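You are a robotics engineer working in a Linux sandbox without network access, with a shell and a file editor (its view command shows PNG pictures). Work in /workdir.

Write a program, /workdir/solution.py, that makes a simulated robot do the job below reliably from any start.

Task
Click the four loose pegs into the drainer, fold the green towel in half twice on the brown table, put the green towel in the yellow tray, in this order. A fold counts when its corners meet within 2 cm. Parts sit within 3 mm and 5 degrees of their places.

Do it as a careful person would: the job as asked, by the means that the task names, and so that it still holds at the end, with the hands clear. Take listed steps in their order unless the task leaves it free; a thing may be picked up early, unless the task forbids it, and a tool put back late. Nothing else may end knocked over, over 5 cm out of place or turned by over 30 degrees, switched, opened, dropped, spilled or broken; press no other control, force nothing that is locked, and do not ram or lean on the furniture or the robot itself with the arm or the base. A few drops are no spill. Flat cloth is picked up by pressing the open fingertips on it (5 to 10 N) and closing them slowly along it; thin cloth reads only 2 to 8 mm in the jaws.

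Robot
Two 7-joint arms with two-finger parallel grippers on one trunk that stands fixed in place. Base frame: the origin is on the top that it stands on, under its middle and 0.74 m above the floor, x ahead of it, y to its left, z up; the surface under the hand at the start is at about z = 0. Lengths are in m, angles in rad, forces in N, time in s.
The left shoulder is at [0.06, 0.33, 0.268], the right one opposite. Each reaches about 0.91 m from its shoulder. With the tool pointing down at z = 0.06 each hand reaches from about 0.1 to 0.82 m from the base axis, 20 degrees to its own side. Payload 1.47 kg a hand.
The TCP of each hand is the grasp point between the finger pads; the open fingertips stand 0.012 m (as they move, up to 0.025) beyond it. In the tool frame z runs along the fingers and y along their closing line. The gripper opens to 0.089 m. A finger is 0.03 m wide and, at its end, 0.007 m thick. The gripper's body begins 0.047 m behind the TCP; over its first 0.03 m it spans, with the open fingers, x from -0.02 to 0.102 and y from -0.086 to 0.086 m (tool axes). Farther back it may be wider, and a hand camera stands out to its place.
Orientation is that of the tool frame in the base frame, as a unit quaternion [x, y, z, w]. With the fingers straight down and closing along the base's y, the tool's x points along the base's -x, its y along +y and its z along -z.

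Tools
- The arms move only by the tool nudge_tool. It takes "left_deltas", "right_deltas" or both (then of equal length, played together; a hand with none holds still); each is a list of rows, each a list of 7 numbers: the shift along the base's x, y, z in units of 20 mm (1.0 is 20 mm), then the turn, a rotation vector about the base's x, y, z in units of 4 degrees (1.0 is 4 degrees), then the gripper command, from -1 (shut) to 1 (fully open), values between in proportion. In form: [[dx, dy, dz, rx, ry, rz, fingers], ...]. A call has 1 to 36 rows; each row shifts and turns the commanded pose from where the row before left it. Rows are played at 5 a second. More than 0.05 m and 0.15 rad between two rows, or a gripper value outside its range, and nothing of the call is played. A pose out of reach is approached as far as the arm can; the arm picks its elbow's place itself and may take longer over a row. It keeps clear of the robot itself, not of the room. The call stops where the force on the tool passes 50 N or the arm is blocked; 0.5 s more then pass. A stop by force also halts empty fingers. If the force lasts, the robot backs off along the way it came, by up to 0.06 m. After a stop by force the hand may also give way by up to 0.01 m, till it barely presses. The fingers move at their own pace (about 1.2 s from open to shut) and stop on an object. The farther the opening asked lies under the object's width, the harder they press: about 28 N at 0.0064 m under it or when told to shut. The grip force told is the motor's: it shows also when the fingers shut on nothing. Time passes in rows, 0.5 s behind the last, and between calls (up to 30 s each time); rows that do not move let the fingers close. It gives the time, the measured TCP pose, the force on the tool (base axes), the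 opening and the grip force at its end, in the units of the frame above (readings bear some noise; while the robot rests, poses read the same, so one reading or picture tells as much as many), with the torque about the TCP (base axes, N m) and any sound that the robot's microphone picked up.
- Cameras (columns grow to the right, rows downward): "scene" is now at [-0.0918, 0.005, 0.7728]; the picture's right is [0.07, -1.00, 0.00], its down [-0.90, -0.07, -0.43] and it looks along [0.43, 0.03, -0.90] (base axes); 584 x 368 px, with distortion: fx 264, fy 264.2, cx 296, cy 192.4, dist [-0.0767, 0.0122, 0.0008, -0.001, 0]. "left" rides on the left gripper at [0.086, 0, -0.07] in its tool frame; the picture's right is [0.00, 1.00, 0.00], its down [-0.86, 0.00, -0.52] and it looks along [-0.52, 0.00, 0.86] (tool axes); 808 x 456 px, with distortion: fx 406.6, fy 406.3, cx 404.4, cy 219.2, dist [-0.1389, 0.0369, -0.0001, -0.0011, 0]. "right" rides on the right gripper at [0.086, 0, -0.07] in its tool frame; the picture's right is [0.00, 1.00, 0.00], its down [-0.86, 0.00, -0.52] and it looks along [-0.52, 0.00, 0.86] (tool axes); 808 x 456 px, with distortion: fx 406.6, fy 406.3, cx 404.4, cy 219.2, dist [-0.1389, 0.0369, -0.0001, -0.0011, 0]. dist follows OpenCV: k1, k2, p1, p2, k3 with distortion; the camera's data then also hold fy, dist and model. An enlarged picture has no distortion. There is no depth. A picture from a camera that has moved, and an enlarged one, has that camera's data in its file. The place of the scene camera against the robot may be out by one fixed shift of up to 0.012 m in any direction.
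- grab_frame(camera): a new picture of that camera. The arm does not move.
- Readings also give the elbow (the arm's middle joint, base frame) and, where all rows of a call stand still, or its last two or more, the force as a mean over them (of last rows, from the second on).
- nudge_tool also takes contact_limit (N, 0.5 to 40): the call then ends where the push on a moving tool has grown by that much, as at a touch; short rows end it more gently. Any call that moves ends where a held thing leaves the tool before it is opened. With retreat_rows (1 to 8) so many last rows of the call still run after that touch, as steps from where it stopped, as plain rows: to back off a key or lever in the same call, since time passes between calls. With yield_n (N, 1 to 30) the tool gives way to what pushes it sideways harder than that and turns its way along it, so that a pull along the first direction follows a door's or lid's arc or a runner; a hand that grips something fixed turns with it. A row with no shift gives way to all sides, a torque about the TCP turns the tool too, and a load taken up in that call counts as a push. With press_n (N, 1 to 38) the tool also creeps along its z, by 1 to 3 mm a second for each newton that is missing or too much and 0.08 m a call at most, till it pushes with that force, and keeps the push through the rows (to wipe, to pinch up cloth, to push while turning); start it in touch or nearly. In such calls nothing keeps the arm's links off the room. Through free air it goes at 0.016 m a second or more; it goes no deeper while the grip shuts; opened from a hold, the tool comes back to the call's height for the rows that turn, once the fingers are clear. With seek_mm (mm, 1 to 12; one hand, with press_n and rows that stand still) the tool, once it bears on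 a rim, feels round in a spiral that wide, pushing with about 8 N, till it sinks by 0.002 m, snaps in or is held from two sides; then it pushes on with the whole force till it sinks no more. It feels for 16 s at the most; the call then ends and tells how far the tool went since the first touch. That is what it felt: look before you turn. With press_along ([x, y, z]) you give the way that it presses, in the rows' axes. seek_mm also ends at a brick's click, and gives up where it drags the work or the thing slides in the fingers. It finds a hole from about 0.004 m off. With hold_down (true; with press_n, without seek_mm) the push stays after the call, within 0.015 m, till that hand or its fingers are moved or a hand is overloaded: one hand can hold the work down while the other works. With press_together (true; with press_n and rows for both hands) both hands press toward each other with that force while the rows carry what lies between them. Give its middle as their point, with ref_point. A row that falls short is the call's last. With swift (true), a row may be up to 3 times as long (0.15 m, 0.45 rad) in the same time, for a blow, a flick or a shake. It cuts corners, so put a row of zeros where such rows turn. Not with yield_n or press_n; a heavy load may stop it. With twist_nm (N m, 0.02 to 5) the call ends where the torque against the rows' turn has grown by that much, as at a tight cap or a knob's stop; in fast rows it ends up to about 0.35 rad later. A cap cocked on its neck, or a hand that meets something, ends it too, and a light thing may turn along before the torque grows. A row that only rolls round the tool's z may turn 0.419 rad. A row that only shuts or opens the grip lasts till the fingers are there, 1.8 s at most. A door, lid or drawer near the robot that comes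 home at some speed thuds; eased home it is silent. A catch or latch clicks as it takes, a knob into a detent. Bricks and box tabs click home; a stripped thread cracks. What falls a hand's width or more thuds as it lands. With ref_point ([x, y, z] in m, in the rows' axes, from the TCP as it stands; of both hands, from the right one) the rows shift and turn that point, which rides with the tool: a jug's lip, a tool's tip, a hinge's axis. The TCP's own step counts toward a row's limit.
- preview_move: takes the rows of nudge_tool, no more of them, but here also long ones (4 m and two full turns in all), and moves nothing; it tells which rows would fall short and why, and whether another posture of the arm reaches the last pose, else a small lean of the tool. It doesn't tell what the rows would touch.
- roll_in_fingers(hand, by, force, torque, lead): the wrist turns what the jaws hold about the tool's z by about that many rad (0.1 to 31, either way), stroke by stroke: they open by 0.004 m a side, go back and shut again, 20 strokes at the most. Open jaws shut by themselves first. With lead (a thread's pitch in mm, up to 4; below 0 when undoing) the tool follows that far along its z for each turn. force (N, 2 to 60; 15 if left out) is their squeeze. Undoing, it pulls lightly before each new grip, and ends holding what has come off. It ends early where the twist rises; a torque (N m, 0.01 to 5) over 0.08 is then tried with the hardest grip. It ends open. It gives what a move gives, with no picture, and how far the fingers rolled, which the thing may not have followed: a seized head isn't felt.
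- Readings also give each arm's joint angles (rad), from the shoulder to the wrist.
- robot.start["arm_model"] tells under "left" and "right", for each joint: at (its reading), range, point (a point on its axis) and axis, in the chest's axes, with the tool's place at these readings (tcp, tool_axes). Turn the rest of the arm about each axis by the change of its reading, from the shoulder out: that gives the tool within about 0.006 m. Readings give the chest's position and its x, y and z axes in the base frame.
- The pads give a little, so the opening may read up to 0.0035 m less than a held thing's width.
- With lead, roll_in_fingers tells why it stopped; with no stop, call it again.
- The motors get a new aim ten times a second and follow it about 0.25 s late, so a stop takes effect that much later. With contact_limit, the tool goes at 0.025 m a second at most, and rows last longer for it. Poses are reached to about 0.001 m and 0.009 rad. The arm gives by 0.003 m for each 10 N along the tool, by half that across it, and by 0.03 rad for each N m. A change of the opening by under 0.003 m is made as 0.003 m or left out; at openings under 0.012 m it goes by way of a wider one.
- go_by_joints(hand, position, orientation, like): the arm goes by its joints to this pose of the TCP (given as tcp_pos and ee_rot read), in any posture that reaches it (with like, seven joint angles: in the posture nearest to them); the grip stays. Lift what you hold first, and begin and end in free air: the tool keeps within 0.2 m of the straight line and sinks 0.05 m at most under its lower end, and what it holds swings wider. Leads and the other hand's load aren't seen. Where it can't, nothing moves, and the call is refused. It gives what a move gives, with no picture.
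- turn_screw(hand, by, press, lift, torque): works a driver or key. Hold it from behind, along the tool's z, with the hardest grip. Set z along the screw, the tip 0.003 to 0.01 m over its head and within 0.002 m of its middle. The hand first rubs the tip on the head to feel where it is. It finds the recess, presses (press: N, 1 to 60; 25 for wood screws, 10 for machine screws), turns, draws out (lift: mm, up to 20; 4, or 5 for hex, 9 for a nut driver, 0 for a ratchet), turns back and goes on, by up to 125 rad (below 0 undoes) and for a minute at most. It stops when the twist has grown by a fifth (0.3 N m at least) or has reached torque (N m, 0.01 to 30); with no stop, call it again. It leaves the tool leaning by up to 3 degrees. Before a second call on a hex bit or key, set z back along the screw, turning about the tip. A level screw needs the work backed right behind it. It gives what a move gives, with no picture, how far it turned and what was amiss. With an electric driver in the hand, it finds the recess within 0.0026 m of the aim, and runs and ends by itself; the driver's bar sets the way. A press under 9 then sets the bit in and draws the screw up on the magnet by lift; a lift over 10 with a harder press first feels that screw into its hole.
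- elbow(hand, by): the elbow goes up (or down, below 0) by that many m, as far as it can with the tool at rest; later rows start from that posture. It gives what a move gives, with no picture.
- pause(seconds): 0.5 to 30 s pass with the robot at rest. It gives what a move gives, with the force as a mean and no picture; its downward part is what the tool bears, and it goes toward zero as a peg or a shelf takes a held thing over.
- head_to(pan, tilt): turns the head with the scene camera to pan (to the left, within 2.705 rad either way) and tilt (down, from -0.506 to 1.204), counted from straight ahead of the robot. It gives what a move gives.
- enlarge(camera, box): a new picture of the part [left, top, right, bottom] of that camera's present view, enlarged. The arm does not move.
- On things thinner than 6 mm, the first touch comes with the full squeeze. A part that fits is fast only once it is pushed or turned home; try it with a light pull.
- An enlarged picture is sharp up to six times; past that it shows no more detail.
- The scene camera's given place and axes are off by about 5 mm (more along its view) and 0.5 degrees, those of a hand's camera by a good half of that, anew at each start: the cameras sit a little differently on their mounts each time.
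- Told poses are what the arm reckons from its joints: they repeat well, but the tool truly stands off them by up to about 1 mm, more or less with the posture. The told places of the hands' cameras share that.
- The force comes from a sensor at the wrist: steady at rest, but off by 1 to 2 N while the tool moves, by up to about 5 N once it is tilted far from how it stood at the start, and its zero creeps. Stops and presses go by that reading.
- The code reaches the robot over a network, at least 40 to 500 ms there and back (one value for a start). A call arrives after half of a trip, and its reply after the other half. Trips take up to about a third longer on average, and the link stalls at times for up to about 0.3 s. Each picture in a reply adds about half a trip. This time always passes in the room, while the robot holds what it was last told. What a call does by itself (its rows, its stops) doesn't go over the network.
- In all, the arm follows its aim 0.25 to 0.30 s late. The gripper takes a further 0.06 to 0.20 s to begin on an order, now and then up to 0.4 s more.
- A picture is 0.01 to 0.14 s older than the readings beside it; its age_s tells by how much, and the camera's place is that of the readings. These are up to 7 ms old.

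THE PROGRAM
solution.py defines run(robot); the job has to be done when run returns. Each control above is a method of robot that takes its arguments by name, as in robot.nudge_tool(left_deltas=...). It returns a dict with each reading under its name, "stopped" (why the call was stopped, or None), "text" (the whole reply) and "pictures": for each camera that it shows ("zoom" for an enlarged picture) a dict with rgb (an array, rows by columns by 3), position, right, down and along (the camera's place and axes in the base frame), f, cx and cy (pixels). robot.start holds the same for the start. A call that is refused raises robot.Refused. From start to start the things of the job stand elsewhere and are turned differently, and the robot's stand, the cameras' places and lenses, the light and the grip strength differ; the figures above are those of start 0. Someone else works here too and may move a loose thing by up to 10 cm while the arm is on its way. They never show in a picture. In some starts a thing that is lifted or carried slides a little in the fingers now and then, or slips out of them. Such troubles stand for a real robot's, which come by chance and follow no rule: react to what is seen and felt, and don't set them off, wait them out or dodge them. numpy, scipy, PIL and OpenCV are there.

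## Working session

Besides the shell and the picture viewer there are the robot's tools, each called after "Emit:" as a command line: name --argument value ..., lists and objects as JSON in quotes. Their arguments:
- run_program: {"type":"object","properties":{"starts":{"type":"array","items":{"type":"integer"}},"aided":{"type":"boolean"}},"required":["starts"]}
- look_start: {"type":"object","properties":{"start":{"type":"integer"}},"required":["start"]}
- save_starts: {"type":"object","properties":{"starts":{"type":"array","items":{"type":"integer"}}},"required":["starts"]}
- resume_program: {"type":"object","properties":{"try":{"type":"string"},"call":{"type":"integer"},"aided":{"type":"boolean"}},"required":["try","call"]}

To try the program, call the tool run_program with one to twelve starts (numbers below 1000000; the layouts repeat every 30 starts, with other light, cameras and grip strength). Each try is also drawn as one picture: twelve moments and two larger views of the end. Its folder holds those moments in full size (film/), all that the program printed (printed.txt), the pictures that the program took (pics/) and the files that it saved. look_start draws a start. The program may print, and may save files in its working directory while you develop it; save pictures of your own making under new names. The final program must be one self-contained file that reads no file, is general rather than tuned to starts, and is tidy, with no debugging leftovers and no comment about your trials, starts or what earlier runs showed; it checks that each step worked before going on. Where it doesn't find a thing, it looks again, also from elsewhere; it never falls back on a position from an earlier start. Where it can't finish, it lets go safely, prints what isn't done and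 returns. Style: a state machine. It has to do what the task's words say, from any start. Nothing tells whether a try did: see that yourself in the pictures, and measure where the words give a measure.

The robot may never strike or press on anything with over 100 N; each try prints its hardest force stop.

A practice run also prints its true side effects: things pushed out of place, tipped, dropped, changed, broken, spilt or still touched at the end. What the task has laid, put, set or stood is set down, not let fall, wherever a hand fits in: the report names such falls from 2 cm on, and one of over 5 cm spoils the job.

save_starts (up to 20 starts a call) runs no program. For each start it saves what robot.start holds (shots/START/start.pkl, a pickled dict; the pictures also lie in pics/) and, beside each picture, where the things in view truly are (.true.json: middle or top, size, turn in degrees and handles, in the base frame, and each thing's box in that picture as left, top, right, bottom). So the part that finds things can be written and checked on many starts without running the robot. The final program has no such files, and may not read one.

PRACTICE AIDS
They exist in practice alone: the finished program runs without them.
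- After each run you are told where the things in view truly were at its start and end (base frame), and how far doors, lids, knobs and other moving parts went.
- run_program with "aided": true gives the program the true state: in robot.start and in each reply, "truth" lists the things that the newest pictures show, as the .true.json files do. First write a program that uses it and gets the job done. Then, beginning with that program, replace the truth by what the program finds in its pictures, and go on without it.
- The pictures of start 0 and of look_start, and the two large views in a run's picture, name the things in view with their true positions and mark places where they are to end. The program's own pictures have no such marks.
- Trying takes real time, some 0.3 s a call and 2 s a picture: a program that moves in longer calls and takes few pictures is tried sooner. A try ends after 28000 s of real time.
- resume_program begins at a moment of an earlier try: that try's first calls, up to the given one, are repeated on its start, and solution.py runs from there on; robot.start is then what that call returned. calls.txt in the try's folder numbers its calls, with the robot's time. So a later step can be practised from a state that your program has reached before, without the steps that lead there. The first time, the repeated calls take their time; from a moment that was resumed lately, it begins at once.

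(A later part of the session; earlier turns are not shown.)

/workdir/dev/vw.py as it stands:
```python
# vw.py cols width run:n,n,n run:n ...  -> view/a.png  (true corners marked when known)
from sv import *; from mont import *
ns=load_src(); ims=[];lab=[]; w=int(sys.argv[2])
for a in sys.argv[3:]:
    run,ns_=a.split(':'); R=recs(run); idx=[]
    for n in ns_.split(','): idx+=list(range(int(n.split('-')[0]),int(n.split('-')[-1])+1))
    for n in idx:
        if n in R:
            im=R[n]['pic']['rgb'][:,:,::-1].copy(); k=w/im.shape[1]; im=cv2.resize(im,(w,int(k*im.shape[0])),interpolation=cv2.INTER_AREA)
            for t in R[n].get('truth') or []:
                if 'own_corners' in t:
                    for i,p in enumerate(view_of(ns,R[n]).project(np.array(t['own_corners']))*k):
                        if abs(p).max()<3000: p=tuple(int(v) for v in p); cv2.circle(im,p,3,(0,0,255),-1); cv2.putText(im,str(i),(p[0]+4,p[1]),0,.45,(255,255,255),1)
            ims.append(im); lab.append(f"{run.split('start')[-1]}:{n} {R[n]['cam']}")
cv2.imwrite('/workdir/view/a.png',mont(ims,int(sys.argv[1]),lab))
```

```bash
cd /workdir && awk '$1>=398 && $1<=406' runs/069_start368/elbows.txt | cut -c1-130; echo; awk '$1>=325 && $1<=365' runs/069_start376/elbows.txt | grep -v grab | cut -c1-130; echo;  sed -n '184,215p' runs/069_start368/log.txt | cut -c1-220; awk '$1>=405' runs/069_start368/elbows.txt | grep -v grab | cut -c1-130
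```

```text
398 nudge_tool [0.3,0.12,0.24] [-0.01,0.38,0.55] [0.67,-0.48,0.04,2.46,0.02,1.19,0.7] [0.36,-0.49,0.26] [-0.01,-0.29,0.55] [-0.49,
399 go_by_joints [0.45,0.06,0.4] [0.11,0.3,0.56] [0.61,0.02,0.,1.52,-0.,1.6,0.61] [0.36,-0.49,0.26] [-0.01,-0.29,0.55] [-0.49,-0.4
401 go_by_joints [0.31,0.12,0.24] [-0.01,0.38,0.55] [0.68,-0.47,0.03,2.45,0.01,1.2,0.7] [0.36,-0.49,0.26] [-0.01,-0.29,0.55] [-0.4
402 nudge_tool [0.31,0.12,0.18] [0.,0.37,0.56] [0.67,-0.42,0.04,2.61,0.02,0.96,0.7] [0.36,-0.49,0.26] [-0.01,-0.29,0.55] [-0.49,-0
404 nudge_tool [0.33,0.16,0.13] [0.01,0.41,0.55] [0.77,-0.49,-0.48,2.88,0.57,0.6,-0.13] [0.36,-0.49,0.26] [-0.01,-0.29,0.55] [-0.4
406 nudge_tool [0.33,0.16,0.13] [0.01,0.41,0.55] [0.77,-0.49,-0.48,2.88,0.57,0.6,-0.13] [0.36,-0.49,0.26] [-0.01,-0.29,0.55] [-0.4

325 nudge_tool [0.37,0.14,0.05] [0.14,0.28,0.55] [0.98,0.17,-0.78,2.64,1.44,0.94,-1.08] [0.36,-0.49,0.26] [-0.01,-0.29,0.55] [-0.5
326 nudge_tool [0.37,0.14,0.05] [0.14,0.28,0.55] [0.98,0.17,-0.78,2.64,1.44,0.93,-1.08] [0.36,-0.49,0.26] [-0.01,-0.29,0.55] [-0.5
328 nudge_tool [0.38,0.31,0.13] [0.03,0.4,0.56] [0.61,-0.33,-0.88,2.65,0.42,0.92,-0.55] [0.36,-0.49,0.26] [-0.01,-0.29,0.55] [-0.5
329 go_by_joints [0.38,0.31,0.13] [0.03,0.4,0.56] [0.61,-0.33,-0.88,2.65,0.42,0.92,-0.55] [0.34,-0.01,0.24] [0.07,-0.32,0.57] [0.8
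330 nudge_tool [0.38,0.31,0.13] [0.03,0.4,0.56] [0.61,-0.33,-0.88,2.65,0.42,0.92,-0.55] [0.34,-0.01,0.17] [0.08,-0.31,0.56] [0.81,
332 nudge_tool [0.38,0.31,0.13] [0.03,0.4,0.56] [0.61,-0.33,-0.88,2.65,0.42,0.92,-0.55] [0.34,-0.01,0.24] [0.06,-0.32,0.57] [0.8,-
333 go_by_joints [0.38,0.31,0.13] [0.03,0.4,0.56] [0.61,-0.33,-0.88,2.65,0.42,0.92,-0.55] [0.36,-0.49,0.26] [-0.01,-0.29,0.55] [-0
335 nudge_tool [0.36,-0.03,0.05] [0.18,0.17,0.49] [0.89,0.57,0.13,1.8,-0.39,1.24,1.18] [0.36,-0.49,0.26] [-0.01,-0.29,0.55] [-0.5,
336 nudge_tool [0.36,-0.04,0.04] [0.19,0.12,0.43] [1.01,0.82,0.09,1.48,-0.44,1.57,1.21] [0.36,-0.49,0.26] [-0.01,-0.29,0.55] [-0.5
338 nudge_tool [0.36,-0.04,0.04] [0.19,0.12,0.43] [1.01,0.81,0.09,1.48,-0.44,1.57,1.21] [0.36,-0.49,0.26] [-0.01,-0.29,0.55] [-0.5
339 nudge_tool [0.36,-0.08,0.07] [0.18,0.1,0.41] [1.05,0.89,0.09,1.25,-0.42,1.72,1.18] [0.36,-0.49,0.26] [-0.01,-0.29,0.55] [-0.5,
341 nudge_tool [0.36,-0.08,0.24] [0.11,0.26,0.55] [0.75,0.11,0.19,1.87,-0.03,1.16,0.9] [0.36,-0.49,0.26] [-0.01,-0.29,0.55] [-0.5,
342 go_by_joints [0.47,0.06,0.4] [0.12,0.29,0.56] [0.54,0.08,0.04,1.46,-0.,1.61,0.59] [0.36,-0.49,0.26] [-0.01,-0.29,0.55] [-0.5,-
344 go_by_joints [0.33,0.11,0.24] [-0.,0.37,0.56] [0.65,-0.43,0.02,2.42,0.01,1.15,0.67] [0.36,-0.49,0.26] [-0.01,-0.29,0.55] [-0.5
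345 nudge_tool [0.33,0.12,0.18] [0.02,0.36,0.56] [0.68,-0.36,-0.01,2.56,-0.,0.94,0.68] [0.36,-0.49,0.26] [-0.01,-0.29,0.55] [-0.5,
347 nudge_tool [0.38,0.17,0.04] [0.15,0.26,0.54] [1.08,0.26,-1.,2.63,1.44,1.05,-1.12] [0.36,-0.49,0.26] [-0.01,-0.29,0.55] [-0.5,-
348 nudge_tool [0.38,0.13,0.04] [0.14,0.26,0.54] [1.14,0.24,-0.93,2.62,1.53,0.98,-1.08] [0.36,-0.49,0.26] [-0.01,-0.29,0.55] [-0.5
350 nudge_tool [0.38,0.14,0.05] [0.14,0.26,0.55] [1.13,0.22,-0.94,2.62,1.48,0.98,-1.06] [0.36,-0.49,0.26] [-0.01,-0.29,0.55] [-0.5
351 nudge_tool [0.38,0.14,0.05] [0.14,0.26,0.55] [1.13,0.22,-0.94,2.62,1.48,0.98,-1.06] [0.36,-0.49,0.26] [-0.01,-0.29,0.55] [-0.5
353 nudge_tool [0.38,0.14,0.05] [0.13,0.27,0.55] [1.14,0.18,-0.96,2.63,1.45,0.95,-1.03] [0.36,-0.49,0.26] [-0.01,-0.29,0.55] [-0.5
354 nudge_tool [0.37,0.33,0.04] [0.12,0.33,0.56] [1.04,0.07,-1.29,2.68,0.86,0.79,-0.98] [0.36,-0.49,0.26] [-0.01,-0.29,0.55] [-0.5
356 nudge_tool [0.37,0.32,0.04] [0.11,0.34,0.56] [1.06,0.01,-1.3,2.7,0.8,0.76,-0.92] [0.36,-0.49,0.26] [-0.01,-0.29,0.55] [-0.5,-0
357 nudge_tool [0.36,0.35,0.09] [0.04,0.41,0.55] [0.72,-0.31,-1.09,2.69,0.28,0.81,-0.56] [0.36,-0.49,0.26] [-0.01,-0.29,0.55] [-0.
359 nudge_tool [0.36,0.35,0.09] [0.04,0.41,0.55] [0.72,-0.31,-1.09,2.69,0.28,0.81,-0.56] [0.36,-0.49,0.26] [-0.01,-0.29,0.55] [-0.
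360 nudge_tool [0.36,0.34,0.09] [0.04,0.41,0.55] [0.7,-0.33,-1.06,2.7,0.26,0.82,-0.54] [0.36,-0.49,0.26] [-0.01,-0.29,0.55] [-0.5,
362 nudge_tool [0.36,0.34,0.09] [0.04,0.41,0.55] [0.7,-0.33,-1.06,2.7,0.26,0.83,-0.54] [0.36,-0.49,0.26] [-0.01,-0.29,0.55] [-0.5,
363 nudge_tool [0.36,0.34,0.1] [0.03,0.4,0.56] [0.6,-0.31,-0.94,2.7,0.29,0.85,-0.56] [0.36,-0.49,0.26] [-0.01,-0.29,0.55] [-0.5,-0
365 nudge_tool [0.36,0.34,0.1] [0.03,0.4,0.56] [0.6,-0.31,-0.94,2.7,0.29,0.85,-0.56] [0.36,-0.49,0.26] [-0.01,-0.29,0.55] [-0.5,-0

c438 t876 v79 tray now [0.0001,0.0002] 0.00625
406 nudge_tool [0.33,0.16,0.13] [0.01,0.41,0.55] [0.77,-0.49,-0.48,2.88,0.57,0.6,-0.13] [0.36,-0.49,0.26] [-0.01,-0.29,0.55] [-0.4
407 nudge_tool [0.33,0.16,0.16] [-0.02,0.42,0.54] [0.7,-0.57,-0.42,2.85,0.48,0.7,-0.03] [0.36,-0.49,0.26] [-0.01,-0.29,0.55] [-0.4
408 nudge_tool [0.33,0.16,0.24] [-0.03,0.38,0.55] [0.52,-0.52,0.04,2.49,0.02,1.17,0.56] [0.36,-0.49,0.26] [-0.01,-0.29,0.55] [-0.4
409 go_by_joints [0.36,0.27,0.26] [-0.06,0.35,0.54] [0.19,-0.59,0.,2.48,0.,1.25,0.2] [0.36,-0.49,0.26] [-0.01,-0.29,0.55] [-0.49,-
410 nudge_tool [0.36,0.27,0.26] [-0.06,0.35,0.54] [0.19,-0.59,0.,2.48,0.,1.25,0.2] [0.36,-0.49,0.26] [-0.01,-0.29,0.55] [-0.49,-0.
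411 nudge_tool [0.36,0.27,0.26] [-0.06,0.35,0.54] [0.19,-0.59,0.,2.48,0.,1.25,0.2] [0.36,-0.49,0.29] [-0.02,-0.29,0.55] [-0.49,-0.
412 go_by_joints [0.36,0.27,0.26] [-0.06,0.35,0.54] [0.19,-0.59,0.,2.48,0.,1.25,0.2] [0.36,-0.49,0.26] [-0.01,-0.29,0.55] [-0.48,-
413 nudge_tool [0.36,0.27,0.26] [-0.06,0.35,0.54] [0.19,-0.59,0.,2.48,0.,1.25,0.2] [0.36,-0.49,0.26] [-0.01,-0.29,0.55] [-0.48,-0.
414 go_by_joints [0.42,0.23,0.33] [0.01,0.34,0.56] [0.26,-0.34,0.,2.09,0.,1.39,-0.] [0.36,-0.49,0.26] [-0.01,-0.29,0.55] [-0.48,-0
415 nudge_tool [0.42,0.23,0.33] [0.01,0.34,0.56] [0.26,-0.34,0.,2.09,0.,1.39,-0.] [0.36,-0.49,0.26] [-0.01,-0.29,0.55] [-0.48,-0.4
417 nudge_tool [0.42,0.23,0.33] [0.01,0.34,0.56] [0.26,-0.34,0.,2.09,0.,1.39,-0.] [0.36,-0.49,0.26] [-0.01,-0.29,0.55] [-0.48,-0.4
418 nudge_tool [0.42,0.23,0.36] [0.01,0.34,0.56] [0.26,-0.34,0.01,2.,0.,1.47,-0.] [0.36,-0.49,0.26] [-0.01,-0.29,0.55] [-0.48,-0.4
419 go_by_joints [0.36,0.27,0.26] [-0.06,0.35,0.54] [0.19,-0.59,0.01,2.48,0.01,1.25,0.19] [0.36,-0.49,0.26] [-0.01,-0.29,0.55] [-0
420 nudge_tool [0.36,0.27,0.26] [-0.06,0.35,0.54] [0.19,-0.59,0.01,2.48,0.01,1.25,0.19] [0.36,-0.49,0.26] [-0.01,-0.29,0.55] [-0.4
421 nudge_tool [0.36,0.27,0.26] [-0.06,0.35,0.54] [0.19,-0.59,0.01,2.48,0.01,1.25,0.19] [0.36,-0.49,0.29] [-0.02,-0.29,0.55] [-0.4
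422 go_by_joints [0.36,0.27,0.26] [-0.06,0.35,0.54] [0.19,-0.59,0.01,2.48,0.01,1.25,0.19] [0.36,-0.49,0.26] [-0.01,-0.29,0.55] [-0
423 nudge_tool [0.36,0.27,0.26] [-0.06,0.35,0.54] [0.19,-0.59,0.01,2.48,0.01,1.25,0.19] [0.36,-0.49,0.26] [-0.01,-0.29,0.55] [-0.4
424 go_by_joints [0.42,0.23,0.33] [0.01,0.34,0.56] [0.26,-0.34,0.01,2.09,0.,1.39,-0.01] [0.36,-0.49,0.26] [-0.01,-0.29,0.55] [-0.4
425 nudge_tool [0.42,0.23,0.33] [0.01,0.34,0.56] [0.26,-0.34,0.01,2.09,0.,1.39,-0.01] [0.36,-0.49,0.26] [-0.01,-0.29,0.55] [-0.48,
427 go_by_joints [0.45,0.25,0.24] [0.04,0.34,0.56] [0.23,-0.26,-0.02,2.28,-0.01,1.12,-1.35] [0.36,-0.49,0.26] [-0.01,-0.29,0.55] [
428 nudge_tool [0.45,0.25,0.06] [0.13,0.31,0.56] [0.23,0.07,-0.03,2.52,0.01,0.56,-1.37] [0.36,-0.49,0.26] [-0.01,-0.29,0.55] [-0.4
429 nudge_tool [0.45,0.25,0.04] [0.15,0.31,0.55] [0.23,0.14,-0.02,2.52,0.,0.48,-1.36] [0.36,-0.49,0.26] [-0.01,-0.29,0.55] [-0.48,
430 nudge_tool [0.45,0.25,0.04] [0.15,0.31,0.55] [0.23,0.14,-0.02,2.52,0.,0.48,-1.36] [0.36,-0.49,0.26] [-0.01,-0.29,0.55] [-0.48,
431 nudge_tool [0.37,0.17,0.04] [0.11,0.3,0.56] [0.46,0.02,0.,2.67,-0.,0.45,0.2] [0.36,-0.49,0.26] [-0.01,-0.29,0.55] [-0.48,-0.46
432 nudge_tool [0.26,0.15,0.04] [0.04,0.33,0.56] [0.61,-0.23,0.15,2.95,0.08,0.42,0.63] [0.36,-0.49,0.26] [-0.01,-0.29,0.55] [-0.48
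433 nudge_tool [0.26,0.15,0.04] [0.04,0.33,0.56] [0.61,-0.22,0.15,2.95,0.08,0.42,0.63] [0.36,-0.49,0.26] [-0.01,-0.29,0.55] [-0.48
434 nudge_tool [0.26,0.15,0.14] [-0.04,0.39,0.54] [0.62,-0.6,0.13,2.85,0.09,0.89,0.61] [0.36,-0.49,0.26] [-0.01,-0.29,0.55] [-0.48
435 nudge_tool [0.26,0.15,0.24] [-0.02,0.37,0.55] [0.58,-0.47,0.13,2.41,0.05,1.46,0.63] [0.36,-0.49,0.26] [-0.02,-0.29,0.55] [-0.4
436 go_by_joints [0.3,-0.02,0.33] [0.06,0.33,0.57] [0.94,-0.19,0.03,1.95,0.,1.38,-0.] [0.36,-0.49,0.26] [-0.01,-0.29,0.55] [-0.48,
437 nudge_tool [0.3,-0.02,0.33] [0.06,0.33,0.57] [0.93,-0.2,0.03,1.96,0.,1.38,-0.01] [0.36,-0.49,0.26] [-0.01,-0.29,0.55] [-0.48,-
439 go_by_joints [0.36,0.27,0.26] [-0.06,0.35,0.54] [0.19,-0.59,0.,2.48,0.,1.25,0.19] [0.36,-0.49,0.26] [-0.01,-0.29,0.55] [-0.48,
```

```bash
cd /workdir/dev && python vw.py 2 700 069_start367:11-12 069_start367:21-22
```

```text
(no output)
```

View /workdir/view/a.png

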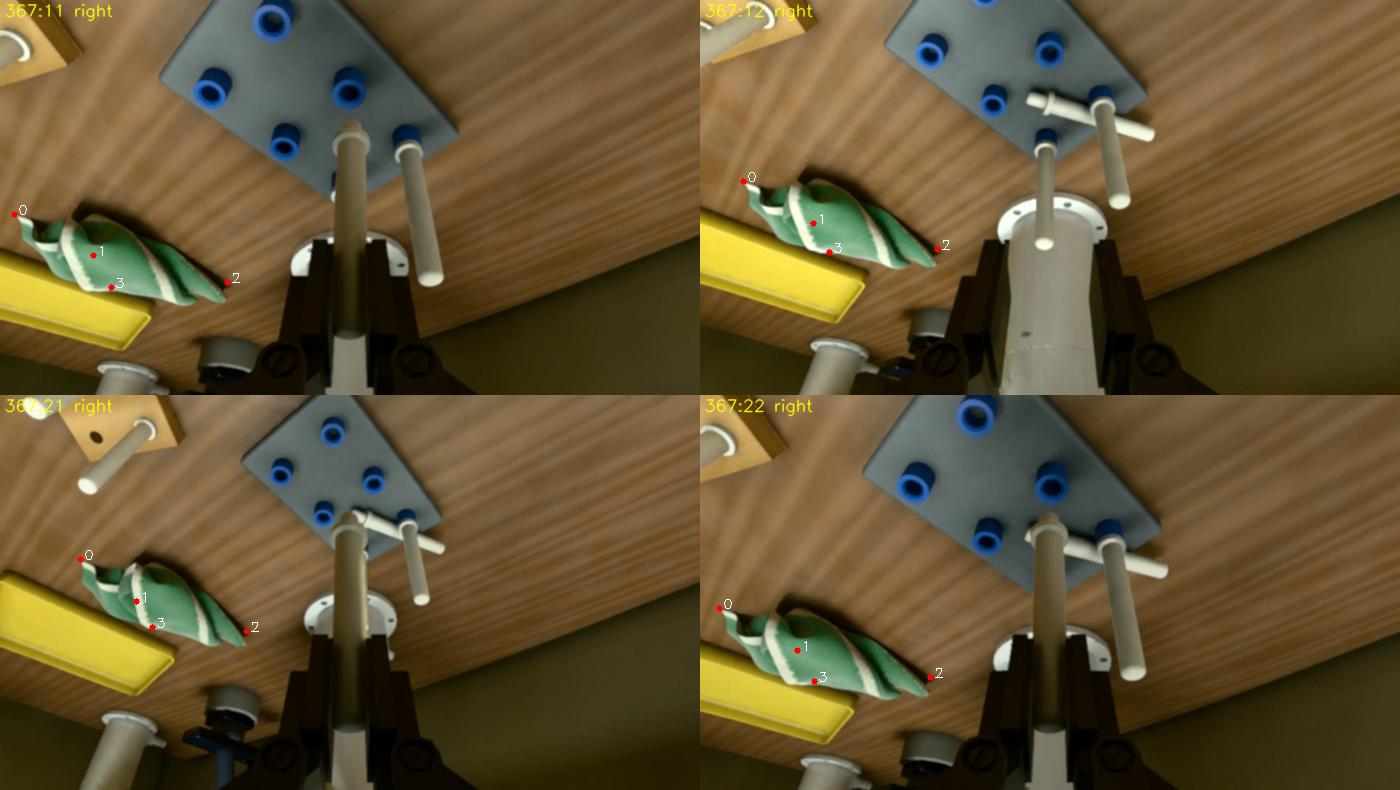

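```bash
cd /workdir/dev && python vw.py 3 600 069_start380:53-54 069_start380:56-57 069_start362:78-78 069_start365:73-73 069_start371:85-89; cd ..; sed -n '108,126p' runs/069_start380/log.txt | cut -c1-220;  sed -n '210,231p' runs/069_start371/log.txt | cut -c1-220
```

```text
c232 t449 v46 end held 0.0023
c233 t449 v47   TRUTH [[0.308,0.018,0.001],[0.305,0.014,0.002],[0.316,-0.341,0.039],[0.317,-0.345,0.034]] open 0.49 top 0.044 tcp ([0.3597,0.28,0.26] [0.369,-0.3481,0.0467])
c237 t460 v48 end left [0.3522,-0.1874]
c237 t460 v48 excess -0.005915
c237 t460 v48   TRUTH [[0.304,-0.187,0.001],[0.301,-0.191,0.002],[0.33,-0.529,0.103],[0.331,-0.531,0.104]] open 0.46 top 0.121 tcp ([0.3363,-0.2032,0.1747] [0.3764,-0.5197,0.1278])
c243 t476 v50   TRUTH [[0.304,-0.187,0.001],[0.301,-0.191,0.002],[0.302,-0.184,0.017],[0.305,-0.202,0.04]] open 0.25 top 0.04 tcp ([0.3601,0.2801,0.2597] [0.3514,-0.1778,0.0381])
c246 t481 v51   TRUTH [[0.304,-0.187,0.001],[0.301,-0.191,0.002],[0.301,-0.182,0.004],[0.299,-0.185,0.005]] open 0.26 top 0.034 tcp ([0.3601,0.2801,0.2597] [0.3471,-0.1377,0.0681])
c246 t481 v51 state carry 945
c249 t487 v52   TRUTH [[0.304,-0.187,0.001],[0.301,-0.191,0.002],[0.301,-0.182,0.004],[0.299,-0.185,0.005]] open 0.26 top 0.034 tcp ([0.3601,0.28,0.2596] [0.4696,-0.2694,0.4002])
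c249 t487 v52 box ([0.3742,-0.2206] 1.626 [0.1263,0.1564]) width 0.1458
c252 t491 v53 end right [0.3769,-0.3553]
c252 t491 v53 overhang 0.0245
c257 t510 v54 end held 0.0065
c258 t510 v55   TRUTH [[0.304,-0.187,0.001],[0.301,-0.191,0.002],[0.301,-0.182,0.004],[0.299,-0.185,0.005]] open 0.24 top 0.046 tcp ([0.3601,0.28,0.2597] [0.3772,-0.3479,0.0471])
c261 t516 v56   TRUTH [[0.304,-0.364,0.005],[0.302,-0.366,0.006],[0.301,-0.362,0.008],[0.299,-0.367,0.009]] open 0.25 top 0.037 tcp ([0.3601,0.28,0.2597] [0.3672,-0.5355,0.0367])
c263 t522 v56 state check_towel 1041
c267 t528 v57 packet ([0.3739,-0.4553] 1.564 [0.2205,0.1601]) 0.02949 -0.01224
c267 t528 v57   TRUTH [[0.304,-0.364,0.005],[0.302,-0.366,0.006],[0.301,-0.362,0.008],[0.299,-0.367,0.009]] open 0.27 top 0.019 tcp ([0.3601,0.2799,0.2597] [0.4413,-0.4919,0.3299])
c267 t528 v57 SETBACK the towel in the tray is not neatly folded
c411 t813 v77 end held 0.0028
c412 t813 v78   TRUTH [[0.317,0.229,0.036],[0.318,0.231,0.031],[0.309,-0.133,0.001],[0.305,-0.128,0.001]] open 0.5 top 0.043 tcp ([0.3664,0.2366,0.0463] [0.3603,-0.3996,0.2597])
c416 t824 v79 end right [0.3649,0.0665]
c416 t824 v79 excess 0.00291
c416 t824 v79   TRUTH [[0.323,0.399,0.115],[0.325,0.403,0.11],[0.314,0.065,0.001],[0.311,0.07,0.001]] open 0.46 top 0.118 tcp ([0.3722,0.4052,0.1274] [0.3345,0.0915,0.1745])
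c419 t827 v80 end right [0.3638,0.0666]
c419 t827 v80 excess 0.002861
c419 t827 v80   TRUTH [[0.324,0.402,0.117],[0.325,0.406,0.112],[0.314,0.065,0.001],[0.311,0.07,0.001]] open 0.47 top 0.12 tcp ([0.3732,0.4079,0.1298] [0.3362,0.0905,0.1748])
c425 t842 v82   TRUTH [[0.316,0.068,0.021],[0.316,0.076,0.028],[0.314,0.065,0.001],[0.31,0.069,0.001]] open 0.26 top 0.032 tcp ([0.3644,0.0641,0.0381] [0.3596,-0.4,0.2605])
c428 t847 v83   TRUTH [[0.315,0.065,0.005],[0.315,0.07,0.014],[0.314,0.065,0.001],[0.31,0.069,0.001]] open 0.26 top 0.032 tcp ([0.3636,0.0238,0.0676] [0.3597,-0.4,0.2605])
c428 t847 v83 state carry 1661
c431 t852 v84   TRUTH [[0.315,0.065,0.005],[0.315,0.07,0.014],[0.314,0.065,0.001],[0.31,0.069,0.001]] open 0.26 top 0.032 tcp ([0.4702,0.1509,0.4] [0.3598,-0.3998,0.2605])
c431 t852 v84 box ([0.38,0.1168] 1.571 [0.1035,0.144]) width 0.1423
c434 t856 v85 end left [0.379,0.2413]
c434 t856 v85 overhang 0.0215
c439 t873 v86 end held 0.0068
c440 t873 v87   TRUTH [[0.315,0.067,0.005],[0.314,0.076,0.013],[0.314,0.065,0.001],[0.31,0.069,0.001]] open 0.24 top 0.049 tcp ([0.3793,0.2372,0.047] [0.3598,-0.3998,0.2605])
c443 t880 v88   TRUTH [[0.307,0.255,0.011],[0.307,0.263,0.017],[0.311,0.233,0.005],[0.304,0.253,0.005]] open 0.26 top 0.031 tcp ([0.3683,0.4286,0.0366] [0.3598,-0.3998,0.2605])
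c445 t885 v88 state check_towel 1738
c449 t892 v89 packet ([0.3696,0.3371] 1.627 [0.1969,0.1468]) 0.02699 -0.01717
c449 t892 v89   TRUTH [[0.307,0.255,0.011],[0.307,0.263,0.017],[0.311,0.233,0.005],[0.304,0.252,0.005]] open 0.27 top 0.028 tcp ([0.448,0.3542,0.3298] [0.3599,-0.3996,0.2604])
c449 t892 v89 state towel_done 1743
```

View /workdir/view/a.png

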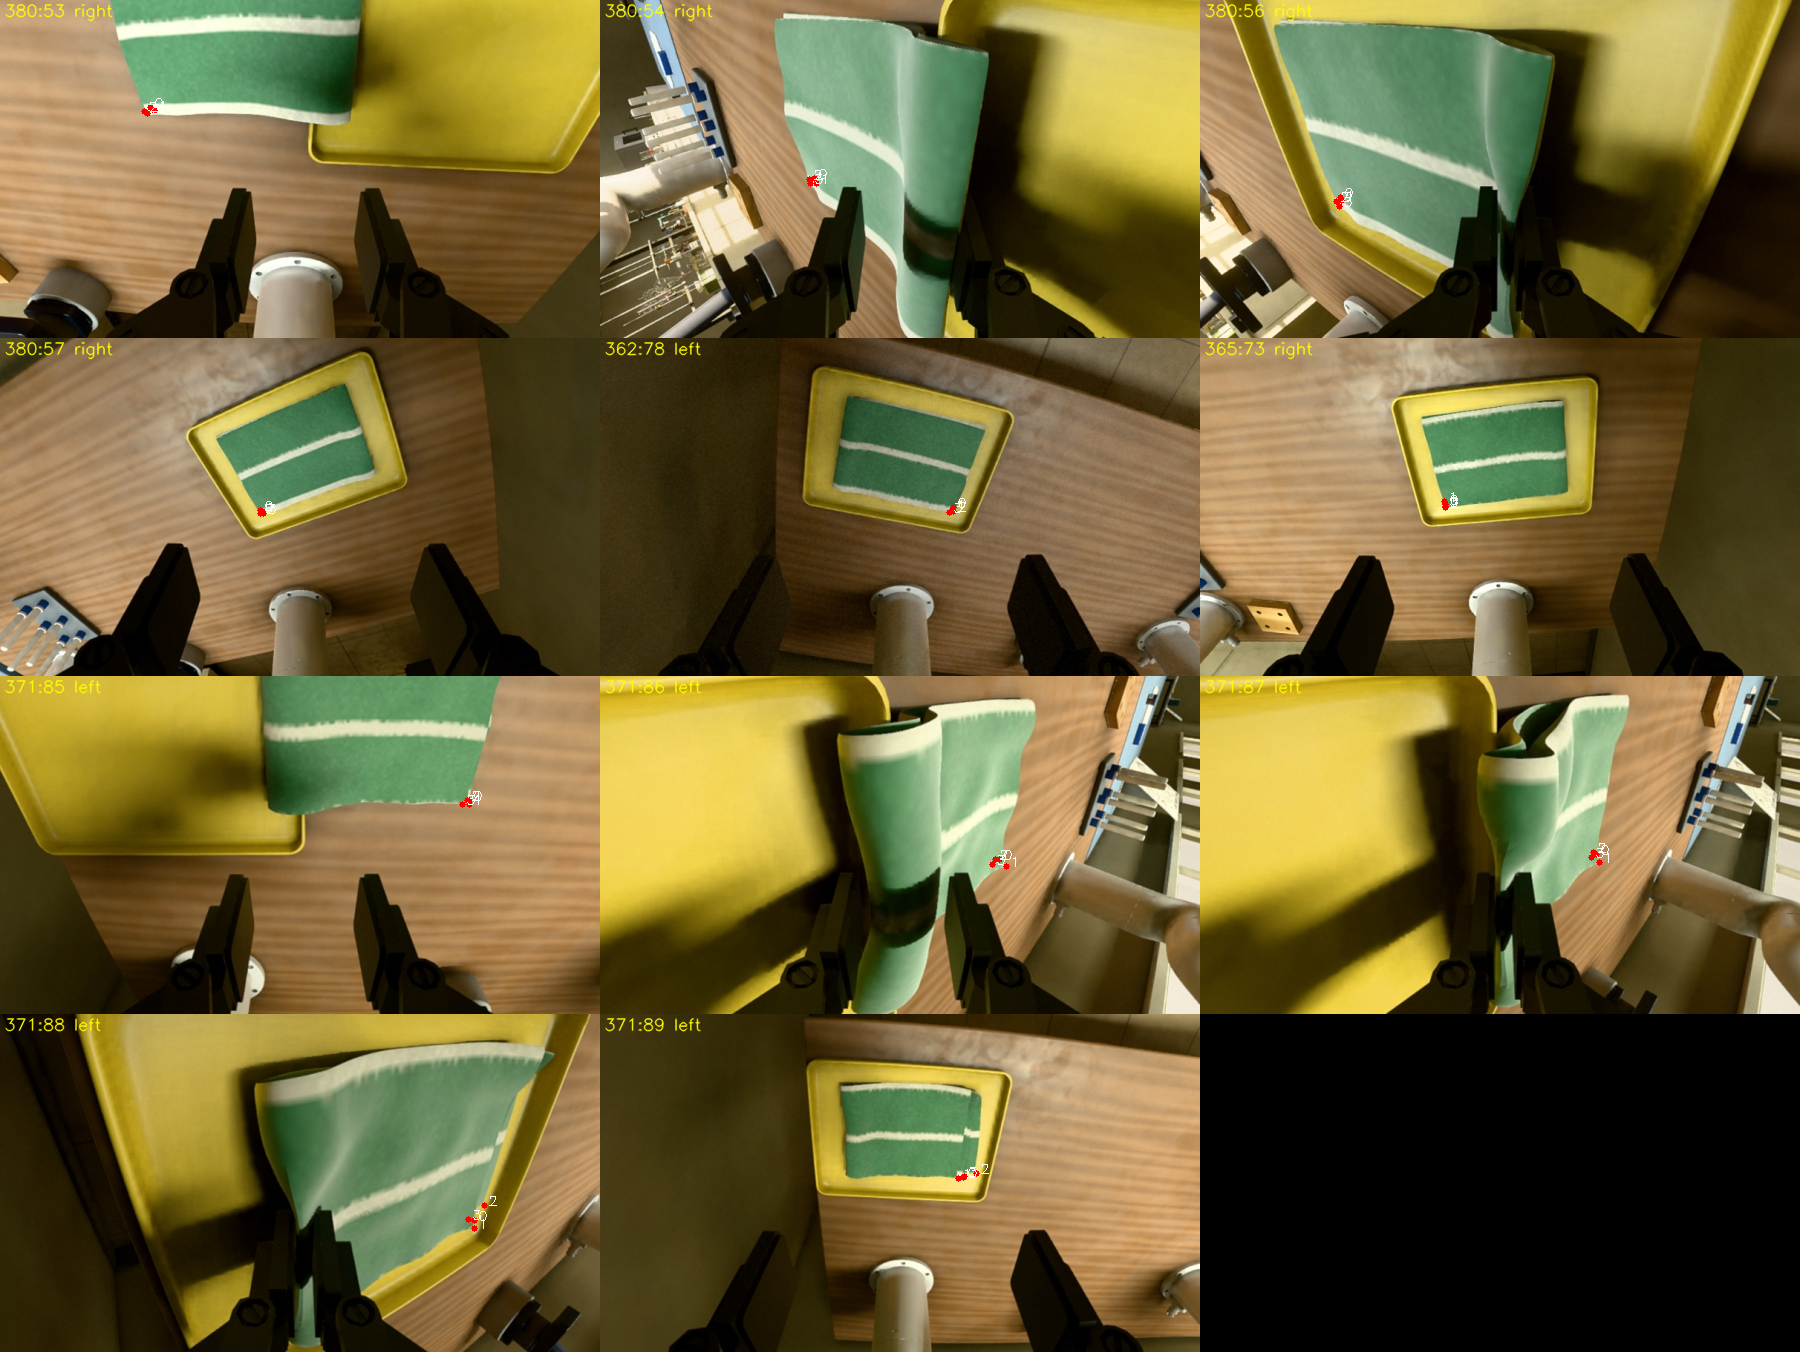

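```bash
cd /workdir && ls runs | cut -c1-3 | uniq -c | tail -12; cat dev/lay4.py; python dev/lay4.py 064 065 066 067 069; grep -c " tap " runs/06[4-9]*/log.txt | awk -F: '{print $2}' | sort | uniq -c
```

```text
      1 058
      1 059
      1 060
      1 061
      1 062
     12 063
     12 064
     12 065
     12 066
     12 067
      1 068
     12 069
# four layers' corners after fold 2 and in the tray, relative to the bottom layer's: (x, toward the tray, z) mm
import re,glob,sys,numpy as np,itertools
def spread(C): return max(np.linalg.norm(a-b) for a,b in itertools.combinations(C,2))
S=[]
for run in sys.argv[1:]:
  for f in sorted(glob.glob(f'/workdir/runs/{run}*/log.txt')):
    far={}; cur=None; st=None; rows=[]
    for l in open(f):
        p=l.split()
        if len(p)<5: continue
        if p[3]=='state':
            st=p[4]
            if st=='fold_once': cur=dict(far=dict(far)); rows.append(cur)
            if st=='size_up': cur=None
        if p[3]=='far' and 'true' in l: far[p[5]]=int(re.search(r'true#(\d)',l)[1])
        if cur is None: continue
        if p[3]=='TRUTH': cur.setdefault(st,[]).append(np.array(eval(p[4])))
        if p[3]=='end' and p[4] in('left','right'): cur.setdefault('hand',p[4])
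        if p[3:5]==['end','held']: cur['w']=float(p[5])*1000
    for r in rows:
        if 'check_towel' not in r: continue
        a=r['far'][r['hand']]; b=r['far']['left' if r['hand']=='right' else 'right']; s=1 if r['hand']=='left' else -1
        out=f.split('/')[-2][9:]; Q=[]
        for C in(r['fold_twice'][-2],r['fold_twice'][-1],r['check_towel'][-1]):
            D=(C[[b,b^1,a^1,a]]-C[b])*(1000,1000*s,1000); Q.append(D); out+=' |'+''.join('(%3.0f %3.0f %2.0f)'%tuple(d) for d in D[1+(len(Q)!=2):])+(' %2.0f'%spread(D))*(len(Q)>1)
        print(out,'w%.1f'%r['w']); S.append(Q[1:])
for sh in(0,-2,-4,-6,-8):
    v=np.array([[spread(D+np.outer((0,0,1,1),(0,sh,0))) for D in Q] for Q in S]).max(1); print(sh,np.median(v).round(1),(v>20).sum(),(v>17).sum(),len(v))
     25 0
     35 4
      1 6Traceback (most recent call last):
  File "/workdir/dev/lay4.py", line 22, in <module>
    a=r['far'][r['hand']]; b=r['far']['left' if r['hand']=='right' else 'right']; s=1 if r['hand']=='left' else -1
      ~~~~~~~~^^^^^^^^^^^
KeyError: 'left'
```

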